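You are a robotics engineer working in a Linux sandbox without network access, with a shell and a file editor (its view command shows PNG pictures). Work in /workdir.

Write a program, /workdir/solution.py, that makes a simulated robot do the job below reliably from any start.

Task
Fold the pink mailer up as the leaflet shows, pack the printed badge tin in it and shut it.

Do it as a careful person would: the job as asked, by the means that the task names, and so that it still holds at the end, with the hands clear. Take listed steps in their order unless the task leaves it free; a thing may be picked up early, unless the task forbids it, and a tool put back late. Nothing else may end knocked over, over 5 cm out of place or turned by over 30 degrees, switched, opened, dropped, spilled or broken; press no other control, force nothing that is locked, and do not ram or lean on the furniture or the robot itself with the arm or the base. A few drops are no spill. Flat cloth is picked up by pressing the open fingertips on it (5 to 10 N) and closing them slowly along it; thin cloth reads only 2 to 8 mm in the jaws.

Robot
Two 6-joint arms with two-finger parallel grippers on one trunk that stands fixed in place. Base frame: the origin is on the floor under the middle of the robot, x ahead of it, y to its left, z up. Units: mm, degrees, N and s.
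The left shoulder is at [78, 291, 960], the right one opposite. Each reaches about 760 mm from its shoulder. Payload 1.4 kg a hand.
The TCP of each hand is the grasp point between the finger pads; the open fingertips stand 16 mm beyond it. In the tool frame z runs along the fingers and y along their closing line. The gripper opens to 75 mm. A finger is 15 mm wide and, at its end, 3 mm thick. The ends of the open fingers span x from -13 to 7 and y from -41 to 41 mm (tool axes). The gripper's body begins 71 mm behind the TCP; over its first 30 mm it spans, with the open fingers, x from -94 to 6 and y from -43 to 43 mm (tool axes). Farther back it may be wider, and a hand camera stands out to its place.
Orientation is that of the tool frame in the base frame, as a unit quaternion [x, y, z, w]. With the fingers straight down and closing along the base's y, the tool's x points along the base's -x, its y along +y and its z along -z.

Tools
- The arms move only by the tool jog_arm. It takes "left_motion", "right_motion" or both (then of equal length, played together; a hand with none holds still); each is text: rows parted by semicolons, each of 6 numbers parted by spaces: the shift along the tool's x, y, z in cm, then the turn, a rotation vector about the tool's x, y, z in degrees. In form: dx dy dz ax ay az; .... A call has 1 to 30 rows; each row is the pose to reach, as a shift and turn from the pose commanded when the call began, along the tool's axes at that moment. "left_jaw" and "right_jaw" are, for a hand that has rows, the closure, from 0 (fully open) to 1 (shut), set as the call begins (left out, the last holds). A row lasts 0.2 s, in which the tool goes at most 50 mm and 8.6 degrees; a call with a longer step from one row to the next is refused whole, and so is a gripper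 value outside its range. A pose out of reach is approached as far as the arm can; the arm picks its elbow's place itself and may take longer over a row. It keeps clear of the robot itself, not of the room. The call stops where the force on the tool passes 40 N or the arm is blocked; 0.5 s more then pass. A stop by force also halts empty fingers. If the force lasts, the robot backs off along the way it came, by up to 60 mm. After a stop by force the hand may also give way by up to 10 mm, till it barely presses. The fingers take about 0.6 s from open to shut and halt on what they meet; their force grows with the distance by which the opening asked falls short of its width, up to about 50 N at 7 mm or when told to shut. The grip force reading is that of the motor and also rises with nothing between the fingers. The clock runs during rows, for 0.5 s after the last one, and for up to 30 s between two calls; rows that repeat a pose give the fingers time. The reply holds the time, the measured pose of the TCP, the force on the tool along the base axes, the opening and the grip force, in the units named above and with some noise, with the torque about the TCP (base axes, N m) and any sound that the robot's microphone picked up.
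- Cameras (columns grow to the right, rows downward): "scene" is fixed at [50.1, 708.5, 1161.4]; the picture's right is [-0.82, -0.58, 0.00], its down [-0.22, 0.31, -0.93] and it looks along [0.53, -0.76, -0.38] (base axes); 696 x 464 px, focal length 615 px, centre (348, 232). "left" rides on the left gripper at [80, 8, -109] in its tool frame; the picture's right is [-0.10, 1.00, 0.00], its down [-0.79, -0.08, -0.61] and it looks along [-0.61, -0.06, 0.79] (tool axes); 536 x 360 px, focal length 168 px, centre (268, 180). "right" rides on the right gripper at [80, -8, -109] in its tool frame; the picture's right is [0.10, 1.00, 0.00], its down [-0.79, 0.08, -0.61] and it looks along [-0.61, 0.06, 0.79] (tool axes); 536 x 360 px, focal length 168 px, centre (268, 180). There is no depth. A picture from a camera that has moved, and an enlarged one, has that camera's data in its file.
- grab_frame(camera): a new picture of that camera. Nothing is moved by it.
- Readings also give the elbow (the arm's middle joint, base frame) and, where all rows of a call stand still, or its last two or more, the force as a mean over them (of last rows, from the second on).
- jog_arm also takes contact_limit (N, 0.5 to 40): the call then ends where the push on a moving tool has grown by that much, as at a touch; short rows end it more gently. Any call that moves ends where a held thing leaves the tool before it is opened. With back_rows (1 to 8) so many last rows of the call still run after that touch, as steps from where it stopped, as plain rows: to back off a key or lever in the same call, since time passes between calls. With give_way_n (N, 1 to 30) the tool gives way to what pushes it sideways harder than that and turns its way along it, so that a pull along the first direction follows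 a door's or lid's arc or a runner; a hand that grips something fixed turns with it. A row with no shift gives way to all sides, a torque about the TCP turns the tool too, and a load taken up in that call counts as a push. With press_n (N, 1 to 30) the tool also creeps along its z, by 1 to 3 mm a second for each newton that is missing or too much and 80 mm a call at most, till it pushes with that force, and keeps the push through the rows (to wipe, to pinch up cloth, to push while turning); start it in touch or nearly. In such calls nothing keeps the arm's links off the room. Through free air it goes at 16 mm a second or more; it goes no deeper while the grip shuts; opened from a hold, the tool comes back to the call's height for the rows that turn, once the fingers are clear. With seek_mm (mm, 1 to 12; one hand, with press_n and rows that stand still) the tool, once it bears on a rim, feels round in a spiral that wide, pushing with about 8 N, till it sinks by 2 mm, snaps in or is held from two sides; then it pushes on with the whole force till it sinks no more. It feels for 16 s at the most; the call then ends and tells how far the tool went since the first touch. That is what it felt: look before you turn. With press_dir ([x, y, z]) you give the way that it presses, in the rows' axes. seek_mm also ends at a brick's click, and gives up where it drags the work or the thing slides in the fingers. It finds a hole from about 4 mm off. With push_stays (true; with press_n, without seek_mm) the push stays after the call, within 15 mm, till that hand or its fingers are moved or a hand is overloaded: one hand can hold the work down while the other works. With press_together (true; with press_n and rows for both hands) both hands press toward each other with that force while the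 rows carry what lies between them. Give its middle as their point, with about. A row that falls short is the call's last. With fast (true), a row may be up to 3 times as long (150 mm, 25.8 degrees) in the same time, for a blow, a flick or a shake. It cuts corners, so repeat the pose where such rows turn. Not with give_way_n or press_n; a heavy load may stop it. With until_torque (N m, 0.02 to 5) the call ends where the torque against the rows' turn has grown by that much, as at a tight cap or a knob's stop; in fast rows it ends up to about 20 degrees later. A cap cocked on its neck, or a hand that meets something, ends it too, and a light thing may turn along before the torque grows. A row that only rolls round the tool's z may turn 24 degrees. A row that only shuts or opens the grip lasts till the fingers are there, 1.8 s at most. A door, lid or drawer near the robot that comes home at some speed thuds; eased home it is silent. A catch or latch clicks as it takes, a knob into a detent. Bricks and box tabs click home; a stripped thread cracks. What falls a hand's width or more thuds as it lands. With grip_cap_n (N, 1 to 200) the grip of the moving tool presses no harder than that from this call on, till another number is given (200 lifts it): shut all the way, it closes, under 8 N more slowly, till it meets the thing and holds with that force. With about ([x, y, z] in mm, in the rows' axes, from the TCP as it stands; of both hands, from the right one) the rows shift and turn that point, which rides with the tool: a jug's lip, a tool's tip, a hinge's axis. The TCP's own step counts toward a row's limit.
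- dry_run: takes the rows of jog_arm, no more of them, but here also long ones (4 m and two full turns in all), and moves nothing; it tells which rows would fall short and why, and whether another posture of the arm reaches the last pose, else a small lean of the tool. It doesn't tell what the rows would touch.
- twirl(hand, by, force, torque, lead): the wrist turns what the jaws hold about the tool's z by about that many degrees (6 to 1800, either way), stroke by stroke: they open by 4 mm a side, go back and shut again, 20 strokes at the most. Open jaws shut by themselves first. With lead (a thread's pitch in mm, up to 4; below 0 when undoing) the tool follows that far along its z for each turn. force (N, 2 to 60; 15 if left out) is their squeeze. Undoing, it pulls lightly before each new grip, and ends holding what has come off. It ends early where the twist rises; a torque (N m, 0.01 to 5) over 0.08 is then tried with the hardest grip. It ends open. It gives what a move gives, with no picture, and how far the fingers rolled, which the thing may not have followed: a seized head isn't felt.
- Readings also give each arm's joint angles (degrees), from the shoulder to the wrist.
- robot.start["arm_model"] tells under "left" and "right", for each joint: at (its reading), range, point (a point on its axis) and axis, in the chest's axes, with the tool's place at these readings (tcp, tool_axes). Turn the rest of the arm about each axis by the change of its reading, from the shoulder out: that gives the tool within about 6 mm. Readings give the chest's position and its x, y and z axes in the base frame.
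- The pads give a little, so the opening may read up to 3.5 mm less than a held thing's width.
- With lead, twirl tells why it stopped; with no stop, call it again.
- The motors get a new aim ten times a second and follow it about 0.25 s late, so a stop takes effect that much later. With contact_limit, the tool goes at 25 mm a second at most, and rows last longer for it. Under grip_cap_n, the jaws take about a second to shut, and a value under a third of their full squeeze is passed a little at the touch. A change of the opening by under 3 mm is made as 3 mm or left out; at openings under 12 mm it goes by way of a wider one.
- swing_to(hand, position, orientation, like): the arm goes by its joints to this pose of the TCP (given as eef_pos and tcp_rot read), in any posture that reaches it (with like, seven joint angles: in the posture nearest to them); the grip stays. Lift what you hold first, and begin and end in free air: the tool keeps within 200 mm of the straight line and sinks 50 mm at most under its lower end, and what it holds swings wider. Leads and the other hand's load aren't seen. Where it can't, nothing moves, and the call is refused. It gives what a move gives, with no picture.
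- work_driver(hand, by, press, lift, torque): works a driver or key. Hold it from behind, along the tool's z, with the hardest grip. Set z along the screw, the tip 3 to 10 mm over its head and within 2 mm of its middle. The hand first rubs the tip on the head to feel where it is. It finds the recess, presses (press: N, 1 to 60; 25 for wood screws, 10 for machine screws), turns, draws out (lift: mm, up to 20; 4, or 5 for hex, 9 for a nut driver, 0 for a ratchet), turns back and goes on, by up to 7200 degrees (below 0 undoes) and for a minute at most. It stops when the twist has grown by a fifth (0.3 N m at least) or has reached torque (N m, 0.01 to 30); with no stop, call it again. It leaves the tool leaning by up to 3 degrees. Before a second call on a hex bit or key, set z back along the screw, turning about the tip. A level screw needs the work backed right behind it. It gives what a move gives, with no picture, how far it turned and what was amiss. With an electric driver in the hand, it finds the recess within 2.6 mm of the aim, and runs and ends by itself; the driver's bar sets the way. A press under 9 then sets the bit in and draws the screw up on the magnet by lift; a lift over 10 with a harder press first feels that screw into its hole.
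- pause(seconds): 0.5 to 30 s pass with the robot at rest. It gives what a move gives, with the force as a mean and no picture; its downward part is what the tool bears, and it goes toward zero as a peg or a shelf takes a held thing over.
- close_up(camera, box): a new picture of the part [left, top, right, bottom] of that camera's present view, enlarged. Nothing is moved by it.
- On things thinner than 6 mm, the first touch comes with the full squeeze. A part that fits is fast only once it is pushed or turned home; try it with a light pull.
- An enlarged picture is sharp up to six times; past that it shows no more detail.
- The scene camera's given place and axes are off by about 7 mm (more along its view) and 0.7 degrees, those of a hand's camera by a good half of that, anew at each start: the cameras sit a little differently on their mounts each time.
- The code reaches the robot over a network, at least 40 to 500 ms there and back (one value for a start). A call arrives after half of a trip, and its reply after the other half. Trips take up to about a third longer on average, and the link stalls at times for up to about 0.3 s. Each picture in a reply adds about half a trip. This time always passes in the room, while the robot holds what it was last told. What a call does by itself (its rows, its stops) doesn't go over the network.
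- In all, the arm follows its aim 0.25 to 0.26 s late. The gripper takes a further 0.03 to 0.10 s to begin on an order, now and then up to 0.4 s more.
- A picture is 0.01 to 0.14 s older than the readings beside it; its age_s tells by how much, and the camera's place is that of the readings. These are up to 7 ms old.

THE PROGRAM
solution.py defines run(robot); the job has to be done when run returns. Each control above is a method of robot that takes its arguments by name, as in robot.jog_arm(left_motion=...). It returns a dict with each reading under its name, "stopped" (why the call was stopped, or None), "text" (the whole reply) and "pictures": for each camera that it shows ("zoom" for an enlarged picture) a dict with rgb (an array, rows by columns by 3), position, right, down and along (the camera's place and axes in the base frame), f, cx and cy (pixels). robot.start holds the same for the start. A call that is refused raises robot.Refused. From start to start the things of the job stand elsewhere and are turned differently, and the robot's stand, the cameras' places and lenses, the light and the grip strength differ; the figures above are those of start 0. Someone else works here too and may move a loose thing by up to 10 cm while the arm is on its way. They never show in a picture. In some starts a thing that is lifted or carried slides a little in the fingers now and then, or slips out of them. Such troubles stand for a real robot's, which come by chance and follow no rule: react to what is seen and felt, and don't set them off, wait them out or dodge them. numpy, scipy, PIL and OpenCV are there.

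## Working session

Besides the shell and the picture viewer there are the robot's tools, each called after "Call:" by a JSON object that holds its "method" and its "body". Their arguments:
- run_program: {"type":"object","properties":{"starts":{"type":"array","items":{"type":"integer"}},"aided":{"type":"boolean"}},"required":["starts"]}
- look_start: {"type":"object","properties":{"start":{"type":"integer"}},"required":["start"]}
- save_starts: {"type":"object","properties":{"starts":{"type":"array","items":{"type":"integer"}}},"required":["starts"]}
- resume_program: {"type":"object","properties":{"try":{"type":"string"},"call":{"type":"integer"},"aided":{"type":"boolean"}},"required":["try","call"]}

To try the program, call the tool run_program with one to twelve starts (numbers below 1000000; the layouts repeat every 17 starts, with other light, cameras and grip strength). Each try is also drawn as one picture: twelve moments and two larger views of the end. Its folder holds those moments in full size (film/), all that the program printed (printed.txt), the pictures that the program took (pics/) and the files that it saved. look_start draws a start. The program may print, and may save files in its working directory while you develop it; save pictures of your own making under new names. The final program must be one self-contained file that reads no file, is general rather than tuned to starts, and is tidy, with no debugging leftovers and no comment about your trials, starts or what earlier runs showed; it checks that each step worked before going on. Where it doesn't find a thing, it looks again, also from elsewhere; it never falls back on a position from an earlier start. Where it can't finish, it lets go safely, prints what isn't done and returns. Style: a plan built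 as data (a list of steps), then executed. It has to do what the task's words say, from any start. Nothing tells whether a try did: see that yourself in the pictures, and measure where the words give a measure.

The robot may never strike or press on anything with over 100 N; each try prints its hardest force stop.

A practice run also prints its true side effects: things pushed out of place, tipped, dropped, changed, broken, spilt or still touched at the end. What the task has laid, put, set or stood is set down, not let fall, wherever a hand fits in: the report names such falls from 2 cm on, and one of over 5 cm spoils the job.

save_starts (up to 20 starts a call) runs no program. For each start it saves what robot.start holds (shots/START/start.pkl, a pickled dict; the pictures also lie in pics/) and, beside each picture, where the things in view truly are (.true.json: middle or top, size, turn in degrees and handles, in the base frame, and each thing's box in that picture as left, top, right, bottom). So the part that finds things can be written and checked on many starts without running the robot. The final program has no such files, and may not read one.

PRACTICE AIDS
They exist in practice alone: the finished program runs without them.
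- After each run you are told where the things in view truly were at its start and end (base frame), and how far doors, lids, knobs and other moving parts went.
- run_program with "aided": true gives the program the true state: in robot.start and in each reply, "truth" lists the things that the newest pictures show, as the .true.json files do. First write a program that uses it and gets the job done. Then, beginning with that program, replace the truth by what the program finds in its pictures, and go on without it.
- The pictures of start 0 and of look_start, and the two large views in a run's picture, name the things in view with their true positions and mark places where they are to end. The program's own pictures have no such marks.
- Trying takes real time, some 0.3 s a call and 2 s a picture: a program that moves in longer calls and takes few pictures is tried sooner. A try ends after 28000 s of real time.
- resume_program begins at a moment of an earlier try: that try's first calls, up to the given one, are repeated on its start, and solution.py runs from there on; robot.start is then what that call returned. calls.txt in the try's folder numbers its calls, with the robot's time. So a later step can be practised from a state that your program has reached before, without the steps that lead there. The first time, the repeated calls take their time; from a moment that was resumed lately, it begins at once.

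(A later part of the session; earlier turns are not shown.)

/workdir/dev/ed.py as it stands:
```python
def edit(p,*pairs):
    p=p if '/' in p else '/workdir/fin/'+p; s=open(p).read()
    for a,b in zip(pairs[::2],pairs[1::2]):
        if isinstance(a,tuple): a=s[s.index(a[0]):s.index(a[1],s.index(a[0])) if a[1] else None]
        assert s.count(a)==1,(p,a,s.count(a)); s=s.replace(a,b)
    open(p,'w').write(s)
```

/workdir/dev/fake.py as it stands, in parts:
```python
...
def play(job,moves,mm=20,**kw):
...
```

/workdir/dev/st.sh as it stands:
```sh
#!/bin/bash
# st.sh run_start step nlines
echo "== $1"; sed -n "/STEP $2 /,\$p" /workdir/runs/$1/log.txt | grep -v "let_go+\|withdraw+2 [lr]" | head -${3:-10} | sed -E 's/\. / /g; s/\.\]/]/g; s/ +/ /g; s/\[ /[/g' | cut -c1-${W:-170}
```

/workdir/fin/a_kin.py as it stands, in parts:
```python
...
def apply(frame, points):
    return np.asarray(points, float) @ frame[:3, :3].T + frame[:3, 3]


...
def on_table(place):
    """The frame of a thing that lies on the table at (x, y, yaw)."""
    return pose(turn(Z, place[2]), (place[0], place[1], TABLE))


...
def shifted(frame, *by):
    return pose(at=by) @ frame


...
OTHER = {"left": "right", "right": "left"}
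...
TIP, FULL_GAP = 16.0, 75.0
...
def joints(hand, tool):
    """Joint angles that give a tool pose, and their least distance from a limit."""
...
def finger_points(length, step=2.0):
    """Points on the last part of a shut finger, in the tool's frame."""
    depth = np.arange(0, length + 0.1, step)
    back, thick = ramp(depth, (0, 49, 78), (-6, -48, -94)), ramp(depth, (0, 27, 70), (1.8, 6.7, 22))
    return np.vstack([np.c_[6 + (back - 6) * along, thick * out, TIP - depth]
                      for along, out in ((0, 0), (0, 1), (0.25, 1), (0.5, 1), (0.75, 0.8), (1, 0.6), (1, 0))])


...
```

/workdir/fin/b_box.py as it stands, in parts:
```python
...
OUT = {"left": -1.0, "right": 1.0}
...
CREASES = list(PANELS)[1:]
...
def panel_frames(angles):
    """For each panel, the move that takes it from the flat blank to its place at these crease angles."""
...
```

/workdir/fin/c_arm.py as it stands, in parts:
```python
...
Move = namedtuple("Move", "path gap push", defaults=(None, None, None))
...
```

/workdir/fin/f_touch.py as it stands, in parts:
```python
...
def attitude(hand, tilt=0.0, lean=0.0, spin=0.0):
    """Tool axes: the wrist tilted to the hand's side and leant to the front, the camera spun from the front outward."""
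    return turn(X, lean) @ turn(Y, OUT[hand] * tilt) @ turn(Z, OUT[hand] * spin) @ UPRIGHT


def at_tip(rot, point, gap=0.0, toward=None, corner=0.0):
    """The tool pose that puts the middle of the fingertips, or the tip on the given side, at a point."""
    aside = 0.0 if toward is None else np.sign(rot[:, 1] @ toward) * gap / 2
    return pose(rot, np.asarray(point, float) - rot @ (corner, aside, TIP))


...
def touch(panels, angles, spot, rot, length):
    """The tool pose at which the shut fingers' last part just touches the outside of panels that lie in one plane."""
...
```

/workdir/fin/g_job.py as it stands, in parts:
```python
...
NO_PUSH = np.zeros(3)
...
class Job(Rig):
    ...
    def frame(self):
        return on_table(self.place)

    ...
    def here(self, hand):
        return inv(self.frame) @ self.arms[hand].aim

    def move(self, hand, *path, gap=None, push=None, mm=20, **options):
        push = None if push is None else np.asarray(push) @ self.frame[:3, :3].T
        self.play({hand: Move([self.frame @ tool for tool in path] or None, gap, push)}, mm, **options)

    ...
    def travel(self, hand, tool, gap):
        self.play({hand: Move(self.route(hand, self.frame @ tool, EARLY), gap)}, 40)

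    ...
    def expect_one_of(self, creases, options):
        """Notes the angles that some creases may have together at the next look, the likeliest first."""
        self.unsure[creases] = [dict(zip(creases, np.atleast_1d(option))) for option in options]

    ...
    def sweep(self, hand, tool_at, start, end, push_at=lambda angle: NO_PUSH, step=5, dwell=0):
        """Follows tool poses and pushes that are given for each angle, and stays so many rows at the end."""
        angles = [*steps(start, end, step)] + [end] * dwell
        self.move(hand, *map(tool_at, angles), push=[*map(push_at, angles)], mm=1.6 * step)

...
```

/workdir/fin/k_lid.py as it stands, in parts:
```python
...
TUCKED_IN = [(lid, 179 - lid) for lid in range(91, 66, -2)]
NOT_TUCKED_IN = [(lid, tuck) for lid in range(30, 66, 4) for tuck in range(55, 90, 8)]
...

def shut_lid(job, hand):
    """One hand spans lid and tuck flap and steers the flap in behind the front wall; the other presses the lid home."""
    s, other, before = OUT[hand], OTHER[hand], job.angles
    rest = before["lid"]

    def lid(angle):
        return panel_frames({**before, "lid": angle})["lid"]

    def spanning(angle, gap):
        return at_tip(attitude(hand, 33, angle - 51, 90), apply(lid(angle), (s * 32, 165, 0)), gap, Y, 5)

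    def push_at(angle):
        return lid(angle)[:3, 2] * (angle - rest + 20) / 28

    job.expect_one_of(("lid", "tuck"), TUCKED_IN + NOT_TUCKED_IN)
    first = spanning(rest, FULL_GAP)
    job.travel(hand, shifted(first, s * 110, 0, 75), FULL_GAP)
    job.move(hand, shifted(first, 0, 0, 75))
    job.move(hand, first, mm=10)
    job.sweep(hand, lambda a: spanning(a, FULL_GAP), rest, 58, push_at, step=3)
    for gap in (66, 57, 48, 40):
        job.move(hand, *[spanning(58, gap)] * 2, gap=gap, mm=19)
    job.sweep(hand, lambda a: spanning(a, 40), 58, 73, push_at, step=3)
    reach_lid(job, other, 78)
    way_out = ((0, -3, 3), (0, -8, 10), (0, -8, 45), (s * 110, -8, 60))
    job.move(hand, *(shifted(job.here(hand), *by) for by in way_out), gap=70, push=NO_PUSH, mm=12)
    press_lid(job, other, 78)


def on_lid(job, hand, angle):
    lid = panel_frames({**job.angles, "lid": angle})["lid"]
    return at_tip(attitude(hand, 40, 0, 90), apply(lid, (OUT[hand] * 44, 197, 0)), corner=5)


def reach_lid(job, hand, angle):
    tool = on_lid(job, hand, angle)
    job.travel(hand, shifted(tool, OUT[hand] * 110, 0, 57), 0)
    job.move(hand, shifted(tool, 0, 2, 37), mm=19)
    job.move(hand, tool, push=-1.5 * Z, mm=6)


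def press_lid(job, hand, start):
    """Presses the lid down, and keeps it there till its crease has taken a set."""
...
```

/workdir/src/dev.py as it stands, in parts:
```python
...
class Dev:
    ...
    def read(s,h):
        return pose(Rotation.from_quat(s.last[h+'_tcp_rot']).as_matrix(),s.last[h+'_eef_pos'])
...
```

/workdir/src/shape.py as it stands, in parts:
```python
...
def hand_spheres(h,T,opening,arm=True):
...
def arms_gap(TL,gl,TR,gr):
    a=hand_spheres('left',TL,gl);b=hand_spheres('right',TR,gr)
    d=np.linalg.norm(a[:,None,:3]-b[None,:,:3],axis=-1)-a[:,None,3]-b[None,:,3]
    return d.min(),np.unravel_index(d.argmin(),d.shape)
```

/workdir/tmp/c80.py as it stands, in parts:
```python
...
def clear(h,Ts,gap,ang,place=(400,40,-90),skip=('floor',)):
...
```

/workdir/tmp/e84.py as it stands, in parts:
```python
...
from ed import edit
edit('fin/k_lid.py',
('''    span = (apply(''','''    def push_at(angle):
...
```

View /workdir/runs/062_start16/film.png

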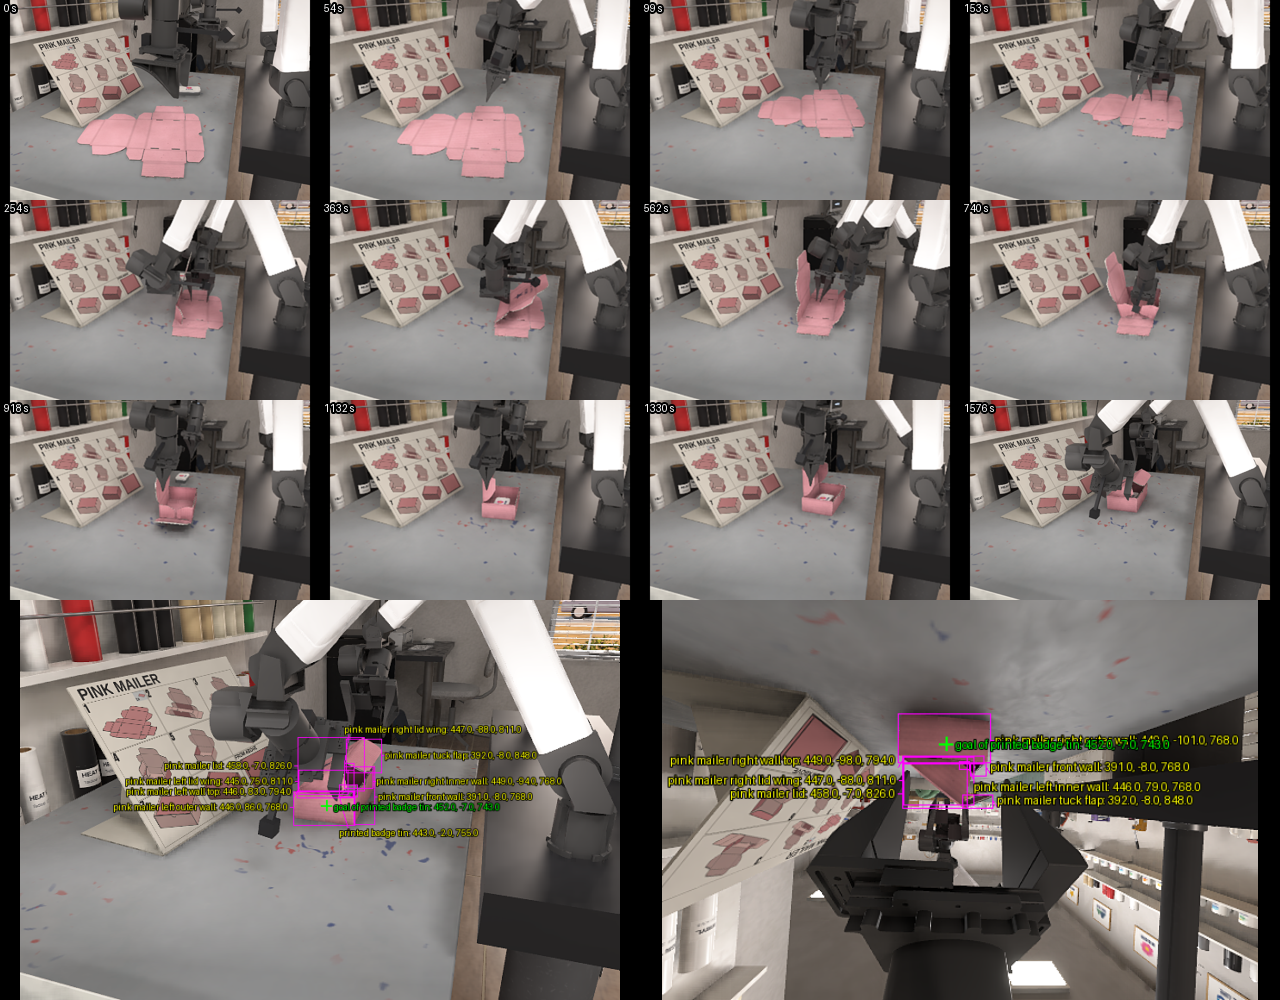

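```bash
cd /workdir && cat dev/mk.py && python3 dev/mk.py last=33 snap=33 trace=33 res=062_start16:646 && ls -la solution.py
```

```text
#!/usr/bin/env python3
"""mk.py [last=N] [snap=a,b] [trace=a,b] [res=RUN:CALL] [extra=file] | final"""
import sys,glob,pickle,py_compile,os
os.chdir('/workdir'); A=dict((a.split('=')+[''])[:2] for a in sys.argv[1:])
s=''.join(open(f).read() for f in sorted(glob.glob('fin/[a-z]_*.py')))
if 'final' not in A:
    res=None
    if 'res' in A: r,c=A['res'].split(':'); res=pickle.load(open(glob.glob(f'runs/{r}/states.pkl')[0],'rb'))[int(c)]
    s+=f"\nLAST={A.get('last',99)}\nSNAP=[{A.get('snap','')}]\nTRACE=SNAP+[{A.get('trace','')}]\nRESUME={res!r}\n"+open('dev/wrap.py').read()+(open(A['extra']).read() if 'extra' in A else '')
open('solution.py','w').write(s); py_compile.compile('solution.py',doraise=True)
-rw-r--r-- 1 agent agent 173101 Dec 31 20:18 solution.py
```

Call:
{"method": "resume_program", "body": {"try": "062_start16", "call": 646, "aided": true}}

```text
start 16: the program ran to its end; ended at 1441 s after 59 calls; force stops 0; side effects: none; picture: runs/063_start16/film.png
truly, at the start (base frame, mm): pink mailer middle [380.0, 241.0, 741.0], turned -76.0 degrees; printed badge tin middle [387.0, -121.0, 752.0], turned -165.0 degrees; pink mailer inside top [384.0, 242.0, 743.0], turned -76.0 degrees; pink mailer left wall top middle [345.0, 386.0, 741.0], turned to 0.0 degrees (shut 90.0, open 0.0); pink mailer left outer wall middle [352.0, 357.0, 741.0], turned to -0.0 degrees (shut 90.0, open 0.0); pink mailer left front ear middle [274.0, 333.0, 741.0], turned to -0.0 degrees (shut 90.0, open 0.0); pink mailer left inner wall middle [338.0, 415.0, 741.0], turned to 0.0 degrees (shut 90.0, open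 0.0); pink mailer left back ear middle [432.0, 372.0, 741.0], turned to 0.0 degrees (shut 90.0, open 0.0); pink mailer front wall middle [300.0, 221.0, 741.0], turned to 0.0 degrees (shut 90.0, open 0.0); pink mailer back wall middle [461.0, 261.0, 741.0], turned to -0.0 degrees (shut 90.0, open 0.0); pink mailer left lid wing middle [517.0, 379.0, 741.0], turned to 0.0 degrees (shut 90.0, open 0.0); pink mailer lid middle [540.0, 280.0, 741.0], turned to -0.0 degrees (shut 90.0, open 0.0); pink mailer right front ear middle [328.0, 110.0, 741.0], turned to -0.0 degrees (shut 90.0, open 0.0); pink mailer right outer wall middle [409.0, 124.0, 741.0], turned to -0.0 degrees (shut 90.0, open 0.0); pink mailer right back ear middle [487.0, 149.0, 741.0], turned to 0.0 degrees (shut 90.0, open 0.0); pink mailer right wall top middle [416.0, 95.0, 741.0], turned to 0.0 degrees (shut 90.0, open 0.0)
truly, at the end (base frame, mm): pink mailer middle [386.0, 2.0, 741.0], turned -96.0 degrees; pink mailer left wall top middle [396.0, 91.0, 794.0], turned to 90.7 degrees (shut 90.0, open 0.0); pink mailer right wall top middle [376.0, -88.0, 794.0], turned to 90.7 degrees (shut 90.0, open 0.0); pink mailer left outer wall middle [396.0, 95.0, 768.0], turned to 89.5 degrees (shut 90.0, open 0.0); pink mailer right outer wall middle [376.0, -91.0, 768.0], turned to 89.5 degrees (shut 90.0, open 0.0); pink mailer right inner wall middle [377.0, -84.0, 768.0], turned to 88.5 degrees (shut 90.0, open 0.0); pink mailer left lid wing middle [395.0, 84.0, 773.0], turned to 88.8 degrees (shut 90.0, open 0.0); pink mailer lid middle [387.0, 2.0, 792.0], turned to 91.4 degrees (shut 90.0, open 0.0); pink mailer back wall middle [442.0, -4.0, 768.0], turned to 91.0 degrees (shut 90.0, open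 0.0); pink mailer tuck flap middle [333.0, 7.0, 767.0], turned to 88.1 degrees (shut 90.0, open 0.0); pink mailer front wall middle [330.0, 8.0, 768.0], turned to 89.4 degrees (shut 90.0, open 0.0); mailer leaflet middle [724.0, 70.0, 873.0], turned -97.0 degrees
truly, parts that move: pink mailer left wall top turns from 90 (shut) to 0 (open) degrees: 0 at the start, 0 to 98.4 on the way, 90.7 at the end; pink mailer left outer wall turns from 90 (shut) to 0 (open) degrees: -0 at the start, -8.8 to 89.8 on the way, 89.5 at the end; pink mailer left front ear turns from 90 (shut) to 0 (open) degrees: -0 at the start, -46.7 to 172 on the way, 89.5 at the end; pink mailer left inner wall turns from 90 (shut) to 0 (open) degrees: 0 at the start, 0 to 106.9 on the way, 88.6 at the end; pink mailer left back ear turns from 90 (shut) to 0 (open) degrees: 0 at the start, -33.5 to 171.4 on the way, 89.5 at the end; pink mailer front wall turns from 90 (shut) to 0 (open) degrees: 0 at the start, 0 to 151.7 on the way, 89.4 at the end; pink mailer back wall turns from 90 (shut) to 0 (open) degrees: -0 at the start, -0 to 149.1 on the way, 91 at the end; pink mailer left lid wing turns from 90 (shut) to 0 (open) degrees: 0 at the start, 0 to 166.9 on the way, 88.8 at the end
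```

```bash
cd /workdir && W=200 dev/st.sh 063_start16 33 50; ls runs/063_start16; cat dev/sheet.py
```

```text
== 063_start16
[646] STEP 33 tuck the flap in t=1364
[647] shut_lid+16 r aim [138 -13 186] err [1 0 -1] push [0 0 0] gap 75.0
[649] snap [380 0 -95] lt=91 lo=90 lfe=90 li=88 lw=88 lid=36 rfe=90 ro=90 rbe=90 rt=91 ri=88 rw=93 tuck=76
[650] shut_lid+17 r aim [28 -13 186] err [-0 -1 -2] push [0 0 0] gap 75.0
[652] snap [380 -0 -95] front=90 back=91
[653] shut_lid+18 r aim [28 -13 111] err [0 -2 -1] push [0 0 0] gap 75.0
[655] snap [380 -0 -95] lid=40 tuck=81
[656] shut_lid+19 r aim [28 -29 82] err [0 -3 -1] push [0 -1 -1] gap 75.0
[658] snap [379 -0 -95] lid=62
[659] shut_lid+21 r aim [28 -24 83] err [-0 -6 -2] push [0 -1 -1] gap 66.0
[661] snap [378 0 -95] tuck=88
[662] shut_lid+21 r aim [28 -20 83] err [0 -8 -2] push [0 -1 -1] gap 57.0
[664] snap [378 0 -95] tuck=97
[665] shut_lid+21 r aim [28 -15 84] err [-2 -8 -1] push [0 -1 -1] gap 48.5
[667] snap [381 2 -95] tuck=109
[668] shut_lid+21 r aim [28 -11 84] err [-3 -6 2] push [0 -1 -1] gap 41.0
[670] snap [385 3 -95] tuck=120
[671] shut_lid+22 r aim [28 -17 66] err [-3 -6 -1] push [-0 -1 -2] gap 41.0
[673] snap [387 3 -95] lid=78 tuck=118
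[674] reach_lid+2 l aim [-150 -30 133] err [-0 -0 -0] push [0 0 0] gap 0.0
[676] snap [387 3 -95] 
[677] reach_lid+3 l aim [-40 -28 113] err [-0 1 -0] push [0 0 0] gap 0.0
[679] snap [387 3 -95] 
[680] reach_lid+4 l aim [-40 -30 76] err [-2 -2 0] push [0 0 -2] gap 0.0
[682] snap [390 2 -94] lid=80 tuck=107
[683] shut_lid+25 r aim [138 -25 126] err [-0 -0 -1] push [0 0 0] gap 70.2
[685] snap [387 1 -96] lbe=90 tuck=97
[686] press_lid+3 l aim [-40 -32 56] err [-3 -2 0] push [0 0 -3] gap 0.0
[688] snap [386 2 -96] lid=91 tuck=88
[689] press_lid+4 l aim [-40 -32 56] err [-3 -2 -0] push [0 0 -6] gap 0.0
[691] snap [386 2 -96] 
[693] press_lid+6 l aim [-40 -32 56] err [-2 -1 1] push [0 0 0] gap 0.0
[695] snap [386 2 -96] 
[696] press_lid+7 l aim [-40 -32 130] err [-1 -2 -0] push [0 0 0] gap 0.0
[698] snap [386 2 -96] 
[704] look[(0.98)] [394 1 -96] err [8 -1 -0] front=89 back=91 lid=90 tuck=88 lfe=90 lbe=90 lw=86(89) lo=90 lt=90 li=90 rfe=90 rbe=90 rw=91 ro=90 rt=90 ri=90
[705] END t=1441
calls.txt
film
film.png
log.txt
look704.pkl
pics
printed.txt
s647_shut_lid+16.png
s650_shut_lid+17.png
s653_shut_lid+18.png
s656_shut_lid+19.png
s659_shut_lid+21.png
s662_shut_lid+21.png
s665_shut_lid+21.png
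s668_shut_lid+21.png
s671_shut_lid+22.png
s674_reach_lid+2.png
s677_reach_lid+3.png
s680_reach_lid+4.png
s683_shut_lid+25.png
s686_press_lid+3.png
s689_press_lid+4.png
s693_press_lid+6.png
s696_press_lid+7.png
solution.py
states.pkl
import sys,glob,numpy as np
from PIL import Image
r=sys.argv[1]; fs=[glob.glob(f'/workdir/runs/{r}*/s{n}_*.png')[0] for n in sys.argv[2:]]
Image.fromarray(np.vstack([np.array(Image.open(f)) for f in fs])).save('/workdir/tmp/v.png')
```

```bash
cd /workdir && sed -n '/^def attitude/,$p' fin/a_kin.py; cat fin/i_hold.py; cat tmp/c80.py; cat dev/f.sh dev/ed.py
```

```text
# ---------------------------------------------------------------- holding the mailer

class Press(namedtuple("Press", "hand out y gap tilt lean force")):
    """A hold with the fingertips pressed on the card."""

    def tool(self, job):
        return stance(self.hand, self.out, self.y, BOARD, self.tilt, self.lean, 90)

    def take(self, job):
        job.travel(self.hand, shifted(self.tool(job), 0, 0, 80), self.gap)
        job.move(self.hand, shifted(self.tool(job), 0, 0, 3), mm=12)
        job.move(self.hand, push=-self.force * Z)

    def leave(self, job):
        job.lift(self.hand, 90)


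class Clamp(namedtuple("Clamp", "hand gap force")):
    """A hold with the fingers shut on the front wall."""

    def tool(self, job):
        return astride("front", job.angles, (OUT[self.hand] * 40, -89), attitude(self.hand, 44, 0, 90))

    def take(self, job):
        job.travel(self.hand, shifted(self.tool(job), 0, 0, 55), self.gap)
        pinch(job, self.hand, self.tool(job))
        job.move(self.hand, push=-self.force * Z)

    def leave(self, job):
        job.move(self.hand, push=NO_PUSH)
        job.move(self.hand, gap=self.gap)
        job.lift(self.hand, 90)


def pinch(job, hand, tool):
    """Goes to a pose and shuts the fingers on the card there."""
    job.move(hand, tool, mm=12)
    job.move(hand, gap=0)
    job.move(hand, tool)


def keep_hold(job, hold):
    """Sees to it that the mailer is held in this way, or not at all."""
    for hand, kept in list(job.holds.items()):
        if hold and kept[:-1] == hold[:-1] and norm((tip_of(job.here(hand)) - tip_of(hold.tool(job)))[:2]) < 9:
            if job.arms[hand].push[2] != -hold.force:
                job.move(hand, push=-hold.force * Z)
            return
        kept.leave(job)
        del job.holds[hand]
        if not hold or hold.hand != hand:
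            job.look()
    if hold:
        job.holds[hold.hand] = hold
        hold.take(job)


class Rehearsal(Job):
    """Goes through steps without the robot, and notes the poses in the mailer's frame that they take."""

    def __init__(self, job, plan):
        super().__init__(job.robot)
        self.place, self.poses = np.array([400, 0, -90]), []
        for step in plan:
            keep_hold(self, step.hold)
            step.act(self, *step.arguments)

    def play(self, moves, mm=20, **options):
        for hand, move in moves.items():
            for self.arms[hand].aim in move.path or []:
                self.poses.append((hand, self.here(hand)))

    def travel(self, hand, tool, gap):
        self.move(hand, tool, tool)

    def look(self):
        self.angles = self.likely_angles()


def carry_box(job, x, y, yaw):
    """Takes the clamped box to where the other hand reaches its lid best."""
    (hand, hold), = job.holds.items()
    course = np.linspace(job.place, (max(x, job.front_edge + 85), y, yaw), 5)
    path = [inv(job.frame) @ on_table(place) @ job.here(hand) for place in course]
    job.move(hand, push=NO_PUSH)
    job.move(hand, *(shifted(tool, 0, 0, 4) for tool in path), path[-1], mm=15)
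    job.place = course[-1]
    job.move(hand, push=-hold.force * Z)
    job.look()


import sys; sys.argv=['x']; __name__='x'
exec(open('dev/fake.py').read())
def clear(h,Ts,gap,ang,place=(400,40,-90),skip=('floor',)):
    F=on_table(place); best={}
    for T in Ts:
        S=hand_spheres(h,F@T,gap); S[:,:3]=apply(inv(F),S[:,:3])
        for k,d in card_gap(S,ang).items():
            if k in skip: continue
            j=d.argmin()
            if d[j]<best.get(k,(99,))[0]: best[k]=(d[j],nm(j))
    return ' '.join(f'{k}:{v[1]}={v[0]:.0f}' for k,v in best.items() if v[0]<15)
#!/bin/bash
cd /workdir; python3 dev/fake.py "$@" 2>&1 | sed -E 's/\. / /g; s/\.\]/]/g; s/ +/ /g; s/\[ /[/g' | cut -c1-150 | grep -v "fing/fing | $\|pinch+4\|lever_wall+12 l 2 |"
def edit(p,*pairs):
    p=p if '/' in p else '/workdir/fin/'+p; s=open(p).read()
    for a,b in zip(pairs[::2],pairs[1::2]):
        if isinstance(a,tuple): a=s[s.index(a[0]):s.index(a[1],s.index(a[0])) if a[1] else None]
        assert s.count(a)==1,(p,a,s.count(a)); s=s.replace(a,b)
    open(p,'w').write(s)
```

```bash
cd /workdir && python3 dev/sheet.py 063 656 668 671
```

```text
(no output)
```

View /workdir/tmp/v.png

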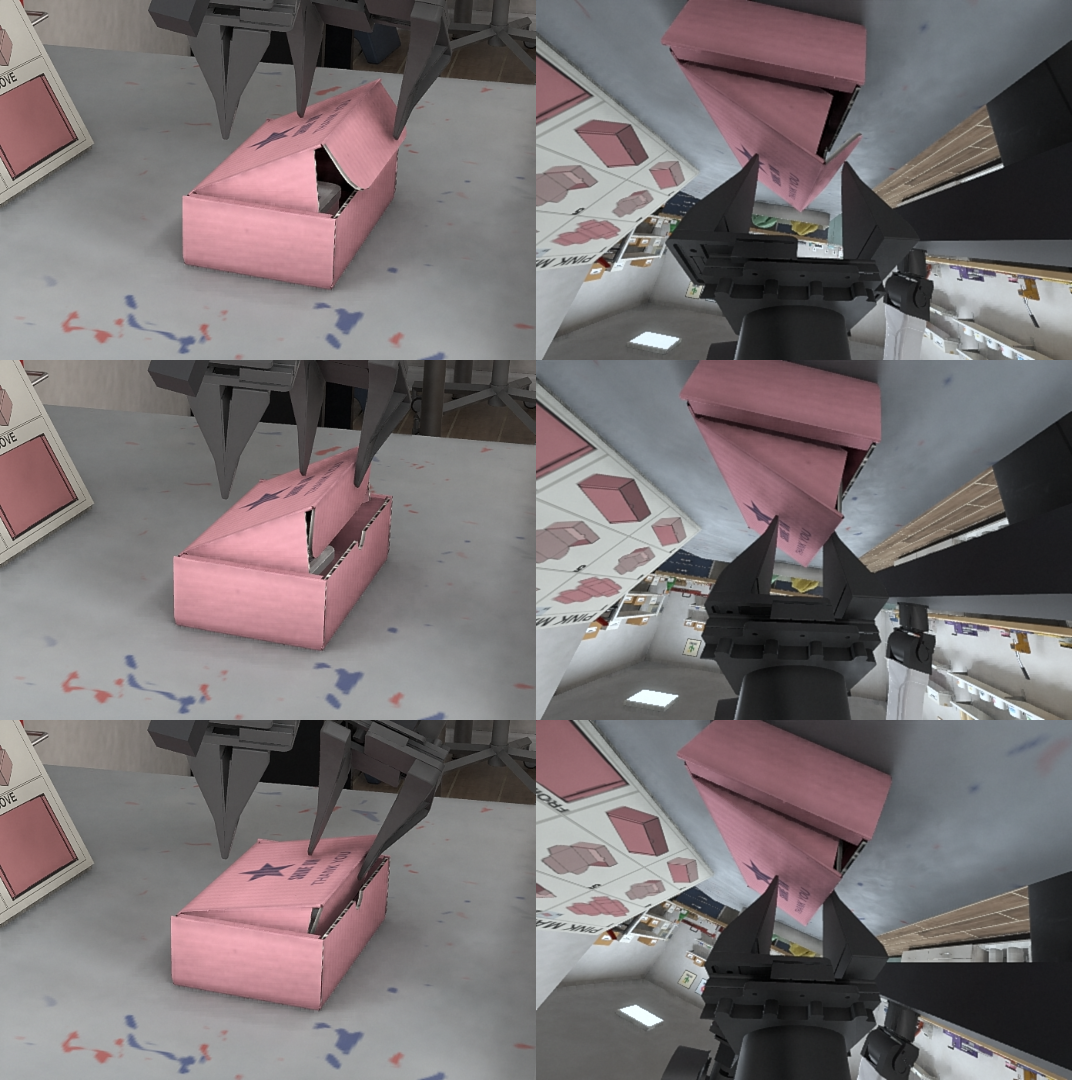

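```bash
cd /workdir && cat fin/f_touch.py; cat dev/fake.py
```

```text
# ---------------------------------------------------------------- tool poses in the mailer's frame

UPRIGHT = np.array([[0.0, -1, 0], [-1, 0, 0], [0, 0, -1]])


def attitude(hand, tilt=0.0, lean=0.0, spin=0.0):
    """Tool axes: the wrist tilted to the hand's side and leant to the front, the camera spun from the front outward."""
    return turn(X, lean) @ turn(Y, OUT[hand] * tilt) @ turn(Z, OUT[hand] * spin) @ UPRIGHT


def at_tip(rot, point, gap=0.0, toward=None, corner=0.0):
    """The tool pose that puts the middle of the fingertips, or the tip on the given side, at a point."""
    aside = 0.0 if toward is None else np.sign(rot[:, 1] @ toward) * gap / 2
    return pose(rot, np.asarray(point, float) - rot @ (corner, aside, TIP))


def stance(hand, out, y, z, tilt, lean, spin):
    return at_tip(attitude(hand, tilt, lean, spin), (OUT[hand] * out, y, z))


def touch(panels, angles, spot, rot, length):
    """The tool pose at which the shut fingers' last part just touches the outside of panels that lie in one plane."""
    frame = panel_frames(angles)[panels[0]]
    tool, finger = at_tip(rot, apply(frame, (*spot, 0))), finger_points(length)
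    points = apply(inv(frame) @ tool, np.vstack([finger, finger * (1, -1, 1)]))
    over = np.any([inside(PANELS[name].outline, points) for name in panels], 0)
    return shifted(tool, *-points[over, 2].max(initial=0.0) * frame[:3, 2])


def astride(panel, angles, spot, rot):
    """The tool pose, as near to an attitude as can be, with the fingertips on either side of a spot of a panel."""
    frame = panel_frames(angles)[panel]
    across = frame[:3, 2] * np.sign(frame[:3, 2] @ rot[:, 1])
    along = unit(rot[:, 2] - across * (across @ rot[:, 2]))
    return at_tip(np.column_stack([np.cross(across, along), across, along]), apply(frame, (*spot, BOARD / 2)))


def riding(panel, angles, tool):
    """Gives, for any crease angles, the pose of a tool that is fixed to a panel as it is at these."""
    grip = inv(panel_frames(angles)[panel]) @ tool
    return lambda later: panel_frames(later)[panel] @ grip


"""fake.py layouts first last [show] : ideal dry run"""
import sys,glob,pickle
exec(''.join(open(f).read() for f in sorted(glob.glob('fin/[a-z]_*.py'))))
exec(open('src/shape.py').read())
np.set_printoptions(precision=0,suppress=True,linewidth=200)
NF=len(FING)*2
def nm(i): return ('tip' if FING[i%len(FING),2]>5 else 'fing') if i<NF else 'rail' if i<NF+42 else 'mot' if i<NF+46 else 'cam' if i<NF+55 else 'arm'
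def card_gap(S,ang):
    out={}
    for k,F in panel_frames(ang).items():
        p=apply(inv(F),S[:,:3]); o=PANELS[k][3]; a=o[:,None];e=np.roll(o,-1,0)[:,None]-a
        t=np.clip(((p[:,:2]-a)*e).sum(-1)/(e*e).sum(-1),0,1); d2=np.linalg.norm(p[:,:2]-a-t[...,None]*e,axis=-1).min(0)*~inside(o,p)
        out[k]=np.hypot(d2,p[:,2]-1.4)-1.4-S[:,3]
    return out
class R0:
    start={h+k:v for h in HANDS for k,v in (('_tcp_rot',[0,1,0,0]),('_eef_pos',[380,70+SIDE[h]*210,880]),('_finger_gap',0),('_joint angles',[0]*7))}; Refused=KeyError; pause=staticmethod(lambda **k:None)
LIM={'jm':6,'trunk':0,'tab':8,'arms':28,'stand':8}
def play(job,moves,mm=20,**kw):
    fr=sys._getframe(1); free=mm>=20
    while fr.f_code.co_name in ('move','travel','lift','sweep','<lambda>'): fr=fr.f_back
    job.clicks+=1
    for h,m in moves.items():
        arm=job.arms[h]; w={}; hit={}; Ts=[]
        if m.gap is not None: arm.gap=m.gap if m.gap!=50 else 54
        for T in m.path or []:
            k=int(max(apart(arm.aim,T)/(10,8)))+1; Ts+=[between(arm.aim,T,(j+1)/k) for j in range(k)]; arm.aim=T
        def lo(k,v,x=''):
            if k not in w or v<w[k][0]: w[k]=(v,x)
        for i,T in enumerate(Ts if job.show else []):
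            q,mg=joints(h,T); lo('jm',mg,'q%d'%np.minimum(q-JOINT_RANGE[:,0],JOINT_RANGE[:,1]-q).argmin()); S=hand_spheres(h,T,arm.gap)
            hub,cam,tip=apply(T,[WRIST_IN_TOOL,(88,0,-120),(0,0,16)]); lo('trunk',hub[0]-ramp(abs(hub[1]),(120,200),(255,205)),'hub'); lo('trunk',cam[0]-185,'cam'); lo('trunk',tip[0]-195,'tip')
            up=S[:,2]-S[:,3]-740; up[[j for j in range(NF) if FING[j%len(FING),2]>-15]]=99; lo('tab',up.min(),nm(up.argmin()))
            c=job.stand.clearance(S[:,:3])-S[:,3]; lo('stand',c.min(),nm(c.argmin()))
            if len(moves)==1 or i==len(Ts)-1 and h=='right':
                A={h:(T,arm.gap),OTHER[h]:(job.arms[OTHER[h]].aim,job.arms[OTHER[h]].gap)}; g=arms_gap(*A['left'],*A['right']); lo('arms',g[0],nm(g[1][0])+'/'+nm(g[1][1]))
            S[:,:3]=apply(inv(job.frame),S[:,:3])
            if free:
                for k,dd in card_gap(S,job.angles).items():
                    for j in np.where(dd<6)[0]: v=hit.setdefault(k+':'+nm(j),[99,i,i]); v[0]=min(v[0],dd[j]); v[2]=i
        bad=' '.join(f'{k}={v:.0f}{x}' for k,(v,x) in w.items() if v<LIM[k])
        if bad or hit: print('     ',f'{fr.f_code.co_name}+{fr.f_lineno-fr.f_code.co_firstlineno}',h[0],len(Ts),bad,'|',' '.join(f'{k}={v[0]:.0f}@{v[1]}-{v[2]}' for k,v in hit.items()))
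Rig.play=play; Rig.anchor=lambda *a:None; Rig.shoot=Rig.view=lambda *a:None; Arm.tool=property(lambda s:getattr(s,'aim',s.reading))
fit_mailer=lambda v,p,a,*x:(p,a,1); find_tin=lambda *a,**k:job.tin
def calibrate(job,bench):
    for v in SURVEY: job.play({h:Move(job.route(h,on_table(bench)@stance(h,*v)),0) for h in HANDS},40)
_drag=drag
def drag(job,spots,course,*a):
    if job.show: print('   drag',*[v[:2] for v in spots.values()],job.place,course[-1])
    _drag(job,spots,course,*a)
L=pickle.load(open('dev/layouts.pkl','rb'))
def make(i):
    job=Job(R0); job.place,job.tin,st,job.front_edge,job.right_edge=L[i]; job.stand=Stand(*st); choose_sites(job); return job
if __name__=='__main__':
  for i in (L if sys.argv[1]=='all' else map(int,sys.argv[1].split(','))):
    job=make(i); print('==',i,job.flat_site,job.tin)
    for n,step in list(enumerate(PLAN))[1:int(sys.argv[3])+1]:
        job.show=n>=int(sys.argv[2]); t=job.tin
        if job.show and len(sys.argv)>4: print(' ',n,step.name)
        try: carry_out(job,step)
        except Setback as e: print('FAIL',n,e); break
        if t is not job.tin and job.show: print('   tin',job.tin)
```

```bash
cd /workdir && python3 - <<'E'
import sys; sys.path.insert(0,'dev')
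from ed import edit
edit('k_lid.py',
('def shut_lid','def on_lid'),'''def shut_lid(job, hand):
    """One hand spans lid and tuck flap and steers the flap in; the other backs the box, then presses the lid home."""
    s, other, before = OUT[hand], OTHER[hand], job.angles
    rest, axes = before["lid"], job.frame[:3, :3]

    def lid(angle):
        return panel_frames({**before, "lid": angle})["lid"]

    def spanning(angle, gap):
        return at_tip(attitude(hand, 33, angle - 51, 90), apply(lid(angle), (s * 32, 165, 0)), gap, Y, 5)

    def push_at(angle):
        return lid(angle)[:3, 2] * (angle - rest + 20) / 28

    def squeeze(angle, gap, force):
        job.play({hand: Move([job.frame @ spanning(angle, gap)] * 3, gap, axes @ (push_at(angle) + force * Y)),
                  other: Move(push=axes @ (-force * Y))}, 12)

    job.expect_one_of(("lid", "tuck"), TUCKED_IN + NOT_TUCKED_IN)
    behind, first = touch(["back"], before, (s * 22, 84), attitude(other, 35, -18, 90), 30), spanning(rest, FULL_GAP)
    job.travel(other, shifted(behind, 0, 25, 90), 0)
    job.move(other, shifted(behind, 0, 10, 0), behind, mm=12)
    job.travel(hand, shifted(first, s * 110, 0, 75), FULL_GAP)
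    job.move(hand, shifted(first, 0, 0, 75))
    job.move(hand, first, mm=10)
    job.sweep(hand, lambda a: spanning(a, FULL_GAP), rest, 56, push_at, step=3)
    for gap, force in ((66, 0.7), (58, 1.5), (50, 2.3), (42, 3)):
        squeeze(56, gap, force)
    job.sweep(hand, lambda a: spanning(a, 42), 56, 73, lambda a: push_at(a) + 3 * Y, step=3)
    squeeze(73, 42, 0)
    job.move(other, shifted(behind, 0, 10, 0), shifted(behind, -s * 40, 15, 90), mm=15)
    reach_lid(job, other, 78)
    way_out = ((0, -3, 3), (0, -8, 10), (0, -8, 45), (s * 110, -8, 60))
    job.move(hand, *(shifted(job.here(hand), *by) for by in way_out), gap=70, push=NO_PUSH, mm=12)
    press_lid(job, other, 78)


''','(OUT[hand] * 44, 197, 0)','(OUT[hand] * 44, 192, 0)')
E
dev/f.sh 0,4,16 33 34 show; python3 dev/mk.py last=33 snap=33 trace=33 res=062_start16:646
```

```text
== 0 [367 40 -87] [502 -181 51]
 33 tuck the flap in
 shut_lid+20 l 33 jm=-12q3 | 
 shut_lid+21 l 11 jm=-10q3 | 
 shut_lid+23 r 12 arms=26arm/fing | 
 shut_lid+24 r 8 arms=-1rail/fing | 
 shut_lid+25 r 8 arms=-1rail/fing | 
 shut_lid+30 l 12 jm=-6q3 | 
 reach_lid+2 l 25 jm=5q3 | 
 34 press the lid home
== 4 [285 -120 -87] [357 -169 -4]
 33 tuck the flap in
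 shut_lid+20 l 33 jm=-12q3 | 
 shut_lid+21 l 11 jm=-10q3 | 
 shut_lid+23 r 12 arms=26arm/fing | 
 shut_lid+24 r 8 arms=-1rail/fing | 
 shut_lid+25 r 8 arms=-1rail/fing | 
 shut_lid+30 l 12 jm=-6q3 | 
 reach_lid+2 l 25 jm=5q3 | 
 34 press the lid home
Traceback (most recent call last):
 File "/workdir/dev/fake.py", line 55, in <module>
 job=make(i); print('==',i,job.flat_site,job.tin)
 File "/workdir/dev/fake.py", line 52, in make
 job=Job(R0); job.place,job.tin,st,job.front_edge,job.right_edge=L[i]; job.stand=Stand(*st); choose_sites(job); return job
 ~^^^
KeyError: 16
```

```bash
cd /workdir && cat > tmp/c90.py <<'E'
exec(open('tmp/c80.py').read())
import itertools
ang={k:90 for k in CREASES}; ang.update(lid=37,tuck=78)
def spanning(a,gap): return at_tip(attitude('right',33,a-51,90),apply(panel_frames({**ang,'lid':a})['lid'],(32,165,0)),gap,Y,5)
R=[(shifted(spanning(37,75),0,0,75),75),(spanning(37,75),75),(spanning(56,42),42)]
out=[]
for tilt,lean,spin,x,y in itertools.product((35,45,55,62),(-30,-20,-10,0),(0,30,60,90,110),(10,22),(80,)):
    T=touch(['back'],ang,(x,y),attitude('left',tilt,lean,spin),60)
    jm=min(joints('left',on_table(p)@t)[1] for p in ((388,0,-95),(420,0,-92)) for t in (T,shifted(T,0,20,60)))
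    if jm<5: continue
    F=on_table((388,0,-95))
    g=min(arms_gap(F@T,0,F@r,gp)[0] for r,gp in R)
    S=hand_spheres('left',F@T,0); tab=(S[:,2]-S[:,3]-740).min()
    fp=finger_points(60); P=apply(T,np.vstack([fp,fp*(1,-1,1)])); P=P[P[:,2]<54]; c=P[P[:,1].argmin()]
    out.append((min(jm*2,g),tilt,lean,spin,x,y,jm,g,tab,*c,clear('left',[T],0,ang,skip=('floor','back'))))
for o in sorted(out,reverse=True)[:30]: print(np.array(o[1:-1]),o[-1])
E
python3 tmp/c90.py
```

```text
[ 62.   0.  60.  10.  80.  28.  54.  -0. -36.  59.  53.] lid:rail=2 left wing:rail=11
[62.  0.  0. 10. 80. 25. 75. 23. 10. 58. 25.] lid:fing=0 left back ear:rail=1 left wing:rail=4 left outer:rail=-1 left top:rail=3 left inner:rail=3
[62.  0.  0. 22. 80. 25. 68. 23. 22. 58. 25.] lid:fing=0 left front ear:cam=14 left back ear:rail=6 left wing:cam=1 left outer:rail=7 left top:rail=9 left inner:rail=6
[ 62.   0.  30.  10.  80.  24.  76.  21. -25.  58.  53.] lid:fing=2 left wing:rail=14
[ 62.   0.  30.  22.  80.  23.  67.  21. -13.  58.  53.] lid:fing=2 left front ear:cam=13 left back ear:cam=14 left outer:cam=9 left top:cam=12
[ 62.   0.  60.  22.  80.  27.  46.  -0. -24.  59.  53.] lid:rail=2
[ 62. -10.  90.  10.  80.  25.  43.  -8. -46.  58.  51.] lid:rail=-4 left wing:rail=1
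[ 62.   0.  90.  10.  80.  31.  42.  -7. -46.  58.  48.] lid:rail=-10 left wing:rail=-2 left top:rail=12 left inner:rail=12
[ 62. -20. 110.  10.  80.  21.  44. -12. -49.  58.  47.] lid:rail=-7 left back ear:rail=12 left wing:rail=-5 left outer:rail=11 left top:rail=8 left inner:rail=8
[55.  0.  0. 10. 80. 20. 70. 23. 10. 58. 25.] lid:fing=0 left back ear:rail=1 left wing:rail=5 left outer:rail=-0 left top:rail=3 left inner:rail=3
[ 55.   0.  60.  10.  80.  23.  41.  19. -28.  58.  54.] lid:fing=3
[55.  0.  0. 22. 80. 20. 60. 23. 22. 58. 25.] lid:fing=0 left back ear:rail=8 left wing:cam=-7 left outer:rail=9 left top:rail=6 left inner:rail=6
[ 55.   0.  30.  10.  80.  19.  67.  22. -19.  58.  53.] lid:fing=2
[ 62. -20. 110.  22.  80.  20.  37. -12. -37.  58.  47.] lid:rail=-7 left wing:rail=5
[55.  0. 30. 22. 80. 18. 57. 22. -7. 58. 53.] lid:fing=2 left outer:cam=7 left top:cam=8 left inner:cam=14
[ 62. -10. 110.  10.  80.  28.  36.  -6. -33.  58.  53.] lid:rail=-8 left back ear:rail=9 left wing:rail=-7 left outer:rail=8 left top:rail=4 left inner:rail=4
[ 62. -10.  60.  10.  80.  17.  65.   6. -33.  58.  53.] lid:fing=3
[ 55.   0.  60.  22.  80.  22.  33.  19. -16.  58.  54.] lid:fing=3
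[ 62.   0. 110.  10.  80.  31.  33.   0. -36.  58.  53.] lid:rail=-10 left back ear:rail=5 left wing:rail=-7 left outer:rail=5 left top:rail=0 left inner:rail=0
[ 62. -10.  90.  22.  80.  25.  33.  -8. -34.  58.  51.] lid:rail=-4 left wing:rail=11
[ 62. -10.  60.  22.  80.  16.  58.   6. -21.  58.  53.] lid:fing=3
[ 62.   0.  90.  22.  80.  31.  30.  -7. -34.  58.  48.] lid:rail=-10 left wing:rail=10
[ 55. -10.  90.  10.  80.  19.  28.  11. -38.  58.  53.] lid:rail=1 left wing:rail=9
[ 62. -10.  30.  10.  80.  14.  76.  22. -24.  58.  53.] lid:fing=2
[45.  0.  0. 10. 80. 13. 55. 24. 10. 58. 25.] lid:fing=0 tuck:cam=3 left back ear:rail=11 left wing:cam=-9 left outer:rail=9 left top:rail=10 left inner:rail=10
[ 62. -10.   0.  10.  80.  13.  77.  16.   9.  58.  24.] lid:rail=5 left back ear:rail=4 left wing:rail=8 left outer:rail=2 left top:rail=8 left inner:rail=7
[ 62. -10.  30.  22.  80.  13.  69.  22. -12.  58.  53.] lid:fing=2 left outer:cam=9 left top:cam=10
[ 55.   0.  90.  10.  80.  32.  26.  13. -41.  58.  53.] lid:rail=-5 left wing:rail=6
[ 62. -10. 110.  22.  80.  28.  26.  -6. -21.  58.  53.] lid:rail=-8 left wing:rail=5 left top:rail=13 left inner:rail=13
[ 62. -10.   0.  22.  80.  13.  71.  16.  21.  58.  24.] lid:rail=5 left back ear:rail=8 left wing:cam=1 left outer:rail=8 left top:rail=13 left inner:rail=8
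```

```bash
cd /workdir && sed -i 's/itertools.product(.*):/itertools.product((42,48,54),(-12,-6,0),(15,25,35,45),(26,),(92,)):/; s/out.append((min(jm\*2,g)/out.append((min(jm*2,g,c[0]+16)/; s/\[:30\]/[:16]/' tmp/c90.py && python3 tmp/c90.py
```

```text
[54.  0. 15. 26. 92. 17. 49. 35. 11. 58. 53.] lid:fing=1 left wing:cam=1
[48.  0. 35. 26. 92. 12. 37. 34. 11. 58. 53.] lid:fing=1 left wing:cam=12
[54.  0. 25. 26. 92. 17. 48. 34.  8. 58. 53.] lid:fing=1 left wing:cam=9 left outer:cam=11 left top:cam=12
[48.  0. 45. 26. 92. 14. 32. 33.  8. 58. 53.] lid:fing=1
[48.  0. 15. 26. 92. 12. 40. 35. 14. 58. 53.] lid:fing=1 left wing:cam=-6
[48.  0. 25. 26. 92. 12. 39. 34. 11. 58. 54.] lid:fing=1 left wing:cam=4
[54.  0. 35. 26. 92. 18. 47. 33.  6. 58. 54.] lid:fing=1 left outer:cam=9 left top:cam=11
[54. -6. 45. 26. 92. 11. 47. 33.  5. 58. 53.] lid:fing=1 left outer:cam=14 left top:cam=15
[54.  0. 45. 26. 92. 19. 40. 33.  4. 58. 54.] lid:fing=2 left outer:cam=12 left top:cam=13
[54. -6. 35. 26. 92. 10. 50. 34.  8. 58. 53.] lid:fing=1 left outer:cam=14 left top:cam=15
[54. -6. 25. 26. 92.  9. 51. 34. 10. 58. 53.] lid:fing=1 left wing:cam=9
[54. -6. 15. 26. 92.  9. 52. 35. 26. 58. 38.] lid:fing=1 left wing:cam=1
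[42.  0. 45. 26. 92.  8. 24. 34. 11. 58. 53.] lid:fing=2 left wing:cam=14
[42.  0. 35. 26. 92.  7. 28. 34. 13. 58. 52.] lid:fing=1 left wing:cam=6
[42.  0. 15. 26. 92.  7. 31. 35. 16. 58. 53.] lid:cam=-6 tuck:cam=2 left wing:cam=-14
[42.  0. 25. 26. 92.  6. 29. 35. 14. 58. 53.] lid:cam=0 left wing:cam=-3
```

```bash
cd /workdir && python3 - <<'E'
import sys; sys.path.insert(0,'dev')
from ed import edit
edit('k_lid.py','touch(["back"], before, (s * 22, 84), attitude(other, 35, -18, 90), 30)','touch(["back"], before, (s * 32, 92), attitude(other, 52, -3, 48), 60)',
'job.travel(other, shifted(behind, 0, 25, 90), 0)','job.travel(other, shifted(behind, 0, 25, 70), 0)')
E
dev/f.sh 0,4 33 34 show; python3 dev/mk.py last=33 snap=33 trace=33 res=062_start16:646
```

```text
== 0 [367 40 -87] [502 -181 51]
 33 tuck the flap in
 34 press the lid home
== 4 [285 -120 -87] [357 -169 -4]
 33 tuck the flap in
 34 press the lid home
```

Call:
{"method": "resume_program", "body": {"try": "062_start16", "call": 646, "aided": true}}

```text
start 16: the program ran to its end; ended at 1454 s after 71 calls; force stops 0; side effects: none; picture: runs/064_start16/film.png
truly, at the start (base frame, mm): pink mailer middle [380.0, 241.0, 741.0], turned -76.0 degrees; printed badge tin middle [387.0, -121.0, 752.0], turned -165.0 degrees; pink mailer inside top [384.0, 242.0, 743.0], turned -76.0 degrees; pink mailer left wall top middle [345.0, 386.0, 741.0], turned to 0.0 degrees (shut 90.0, open 0.0); pink mailer left outer wall middle [352.0, 357.0, 741.0], turned to -0.0 degrees (shut 90.0, open 0.0); pink mailer left front ear middle [274.0, 333.0, 741.0], turned to -0.0 degrees (shut 90.0, open 0.0); pink mailer left inner wall middle [338.0, 415.0, 741.0], turned to 0.0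 degrees (shut 90.0, open 0.0); pink mailer left back ear middle [432.0, 372.0, 741.0], turned to 0.0 degrees (shut 90.0, open 0.0); pink mailer front wall middle [300.0, 221.0, 741.0], turned to 0.0 degrees (shut 90.0, open 0.0); pink mailer back wall middle [461.0, 261.0, 741.0], turned to -0.0 degrees (shut 90.0, open 0.0); pink mailer left lid wing middle [517.0, 379.0, 741.0], turned to 0.0 degrees (shut 90.0, open 0.0); pink mailer lid middle [540.0, 280.0, 741.0], turned to -0.0 degrees (shut 90.0, open 0.0); pink mailer right front ear middle [328.0, 110.0, 741.0], turned to -0.0 degrees (shut 90.0, open 0.0); pink mailer right outer wall middle [409.0, 124.0, 741.0], turned to -0.0 degrees (shut 90.0, open 0.0); pink mailer right back ear middle [487.0, 149.0, 741.0], turned to 0.0 degrees (shut 90.0, open 0.0); pink mailer right wall top middle [416.0, 95.0, 741.0], turned to 0.0 degrees (shut 90.0, open 0.0)
truly, at the end (base frame, mm): pink mailer middle [383.0, 1.0, 741.0], turned -94.0 degrees; pink mailer left wall top middle [389.0, 92.0, 794.0], turned to 90.7 degrees (shut 90.0, open 0.0); pink mailer right wall top middle [376.0, -89.0, 794.0], turned to 90.7 degrees (shut 90.0, open 0.0); pink mailer left outer wall middle [389.0, 95.0, 768.0], turned to 89.5 degrees (shut 90.0, open 0.0); pink mailer right outer wall middle [376.0, -92.0, 768.0], turned to 89.5 degrees (shut 90.0, open 0.0); pink mailer right inner wall middle [377.0, -85.0, 768.0], turned to 88.5 degrees (shut 90.0, open 0.0); pink mailer left lid wing middle [389.0, 84.0, 773.0], turned to 88.8 degrees (shut 90.0, open 0.0); pink mailer lid middle [383.0, 1.0, 792.0], turned to 91.4 degrees (shut 90.0, open 0.0); pink mailer back wall middle [439.0, -2.0, 768.0], turned to 91.0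 degrees (shut 90.0, open 0.0); pink mailer tuck flap middle [329.0, 5.0, 767.0], turned to 88.1 degrees (shut 90.0, open 0.0); pink mailer front wall middle [326.0, 5.0, 768.0], turned to 89.4 degrees (shut 90.0, open 0.0); mailer leaflet middle [724.0, 70.0, 873.0], turned -97.0 degrees
truly, parts that move: pink mailer left wall top turns from 90 (shut) to 0 (open) degrees: 0 at the start, 0 to 90.7 on the way, 90.7 at the end; pink mailer left outer wall turns from 90 (shut) to 0 (open) degrees: -0 at the start, -0 to 89.5 on the way, 89.5 at the end; pink mailer left front ear turns from 90 (shut) to 0 (open) degrees: -0 at the start, -0 to -0 on the way, -0 at the end; pink mailer left inner wall turns from 90 (shut) to 0 (open) degrees: 0 at the start, 0 to 88.6 on the way, 88.6 at the end; pink mailer left back ear turns from 90 (shut) to 0 (open) degrees: 0 at the start, 0 to 0 on the way, 0 at the end; pink mailer front wall turns from 90 (shut) to 0 (open) degrees: 0 at the start, 0 to 89.9 on the way, 89.4 at the end; pink mailer back wall turns from 90 (shut) to 0 (open) degrees: -0 at the start, -0 to 91.4 on the way, 91 at the end; pink mailer left lid wing turns from 90 (shut) to 0 (open) degrees: 0 at the start, 0 to 88.8 on the way, 88.8 at the end
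```

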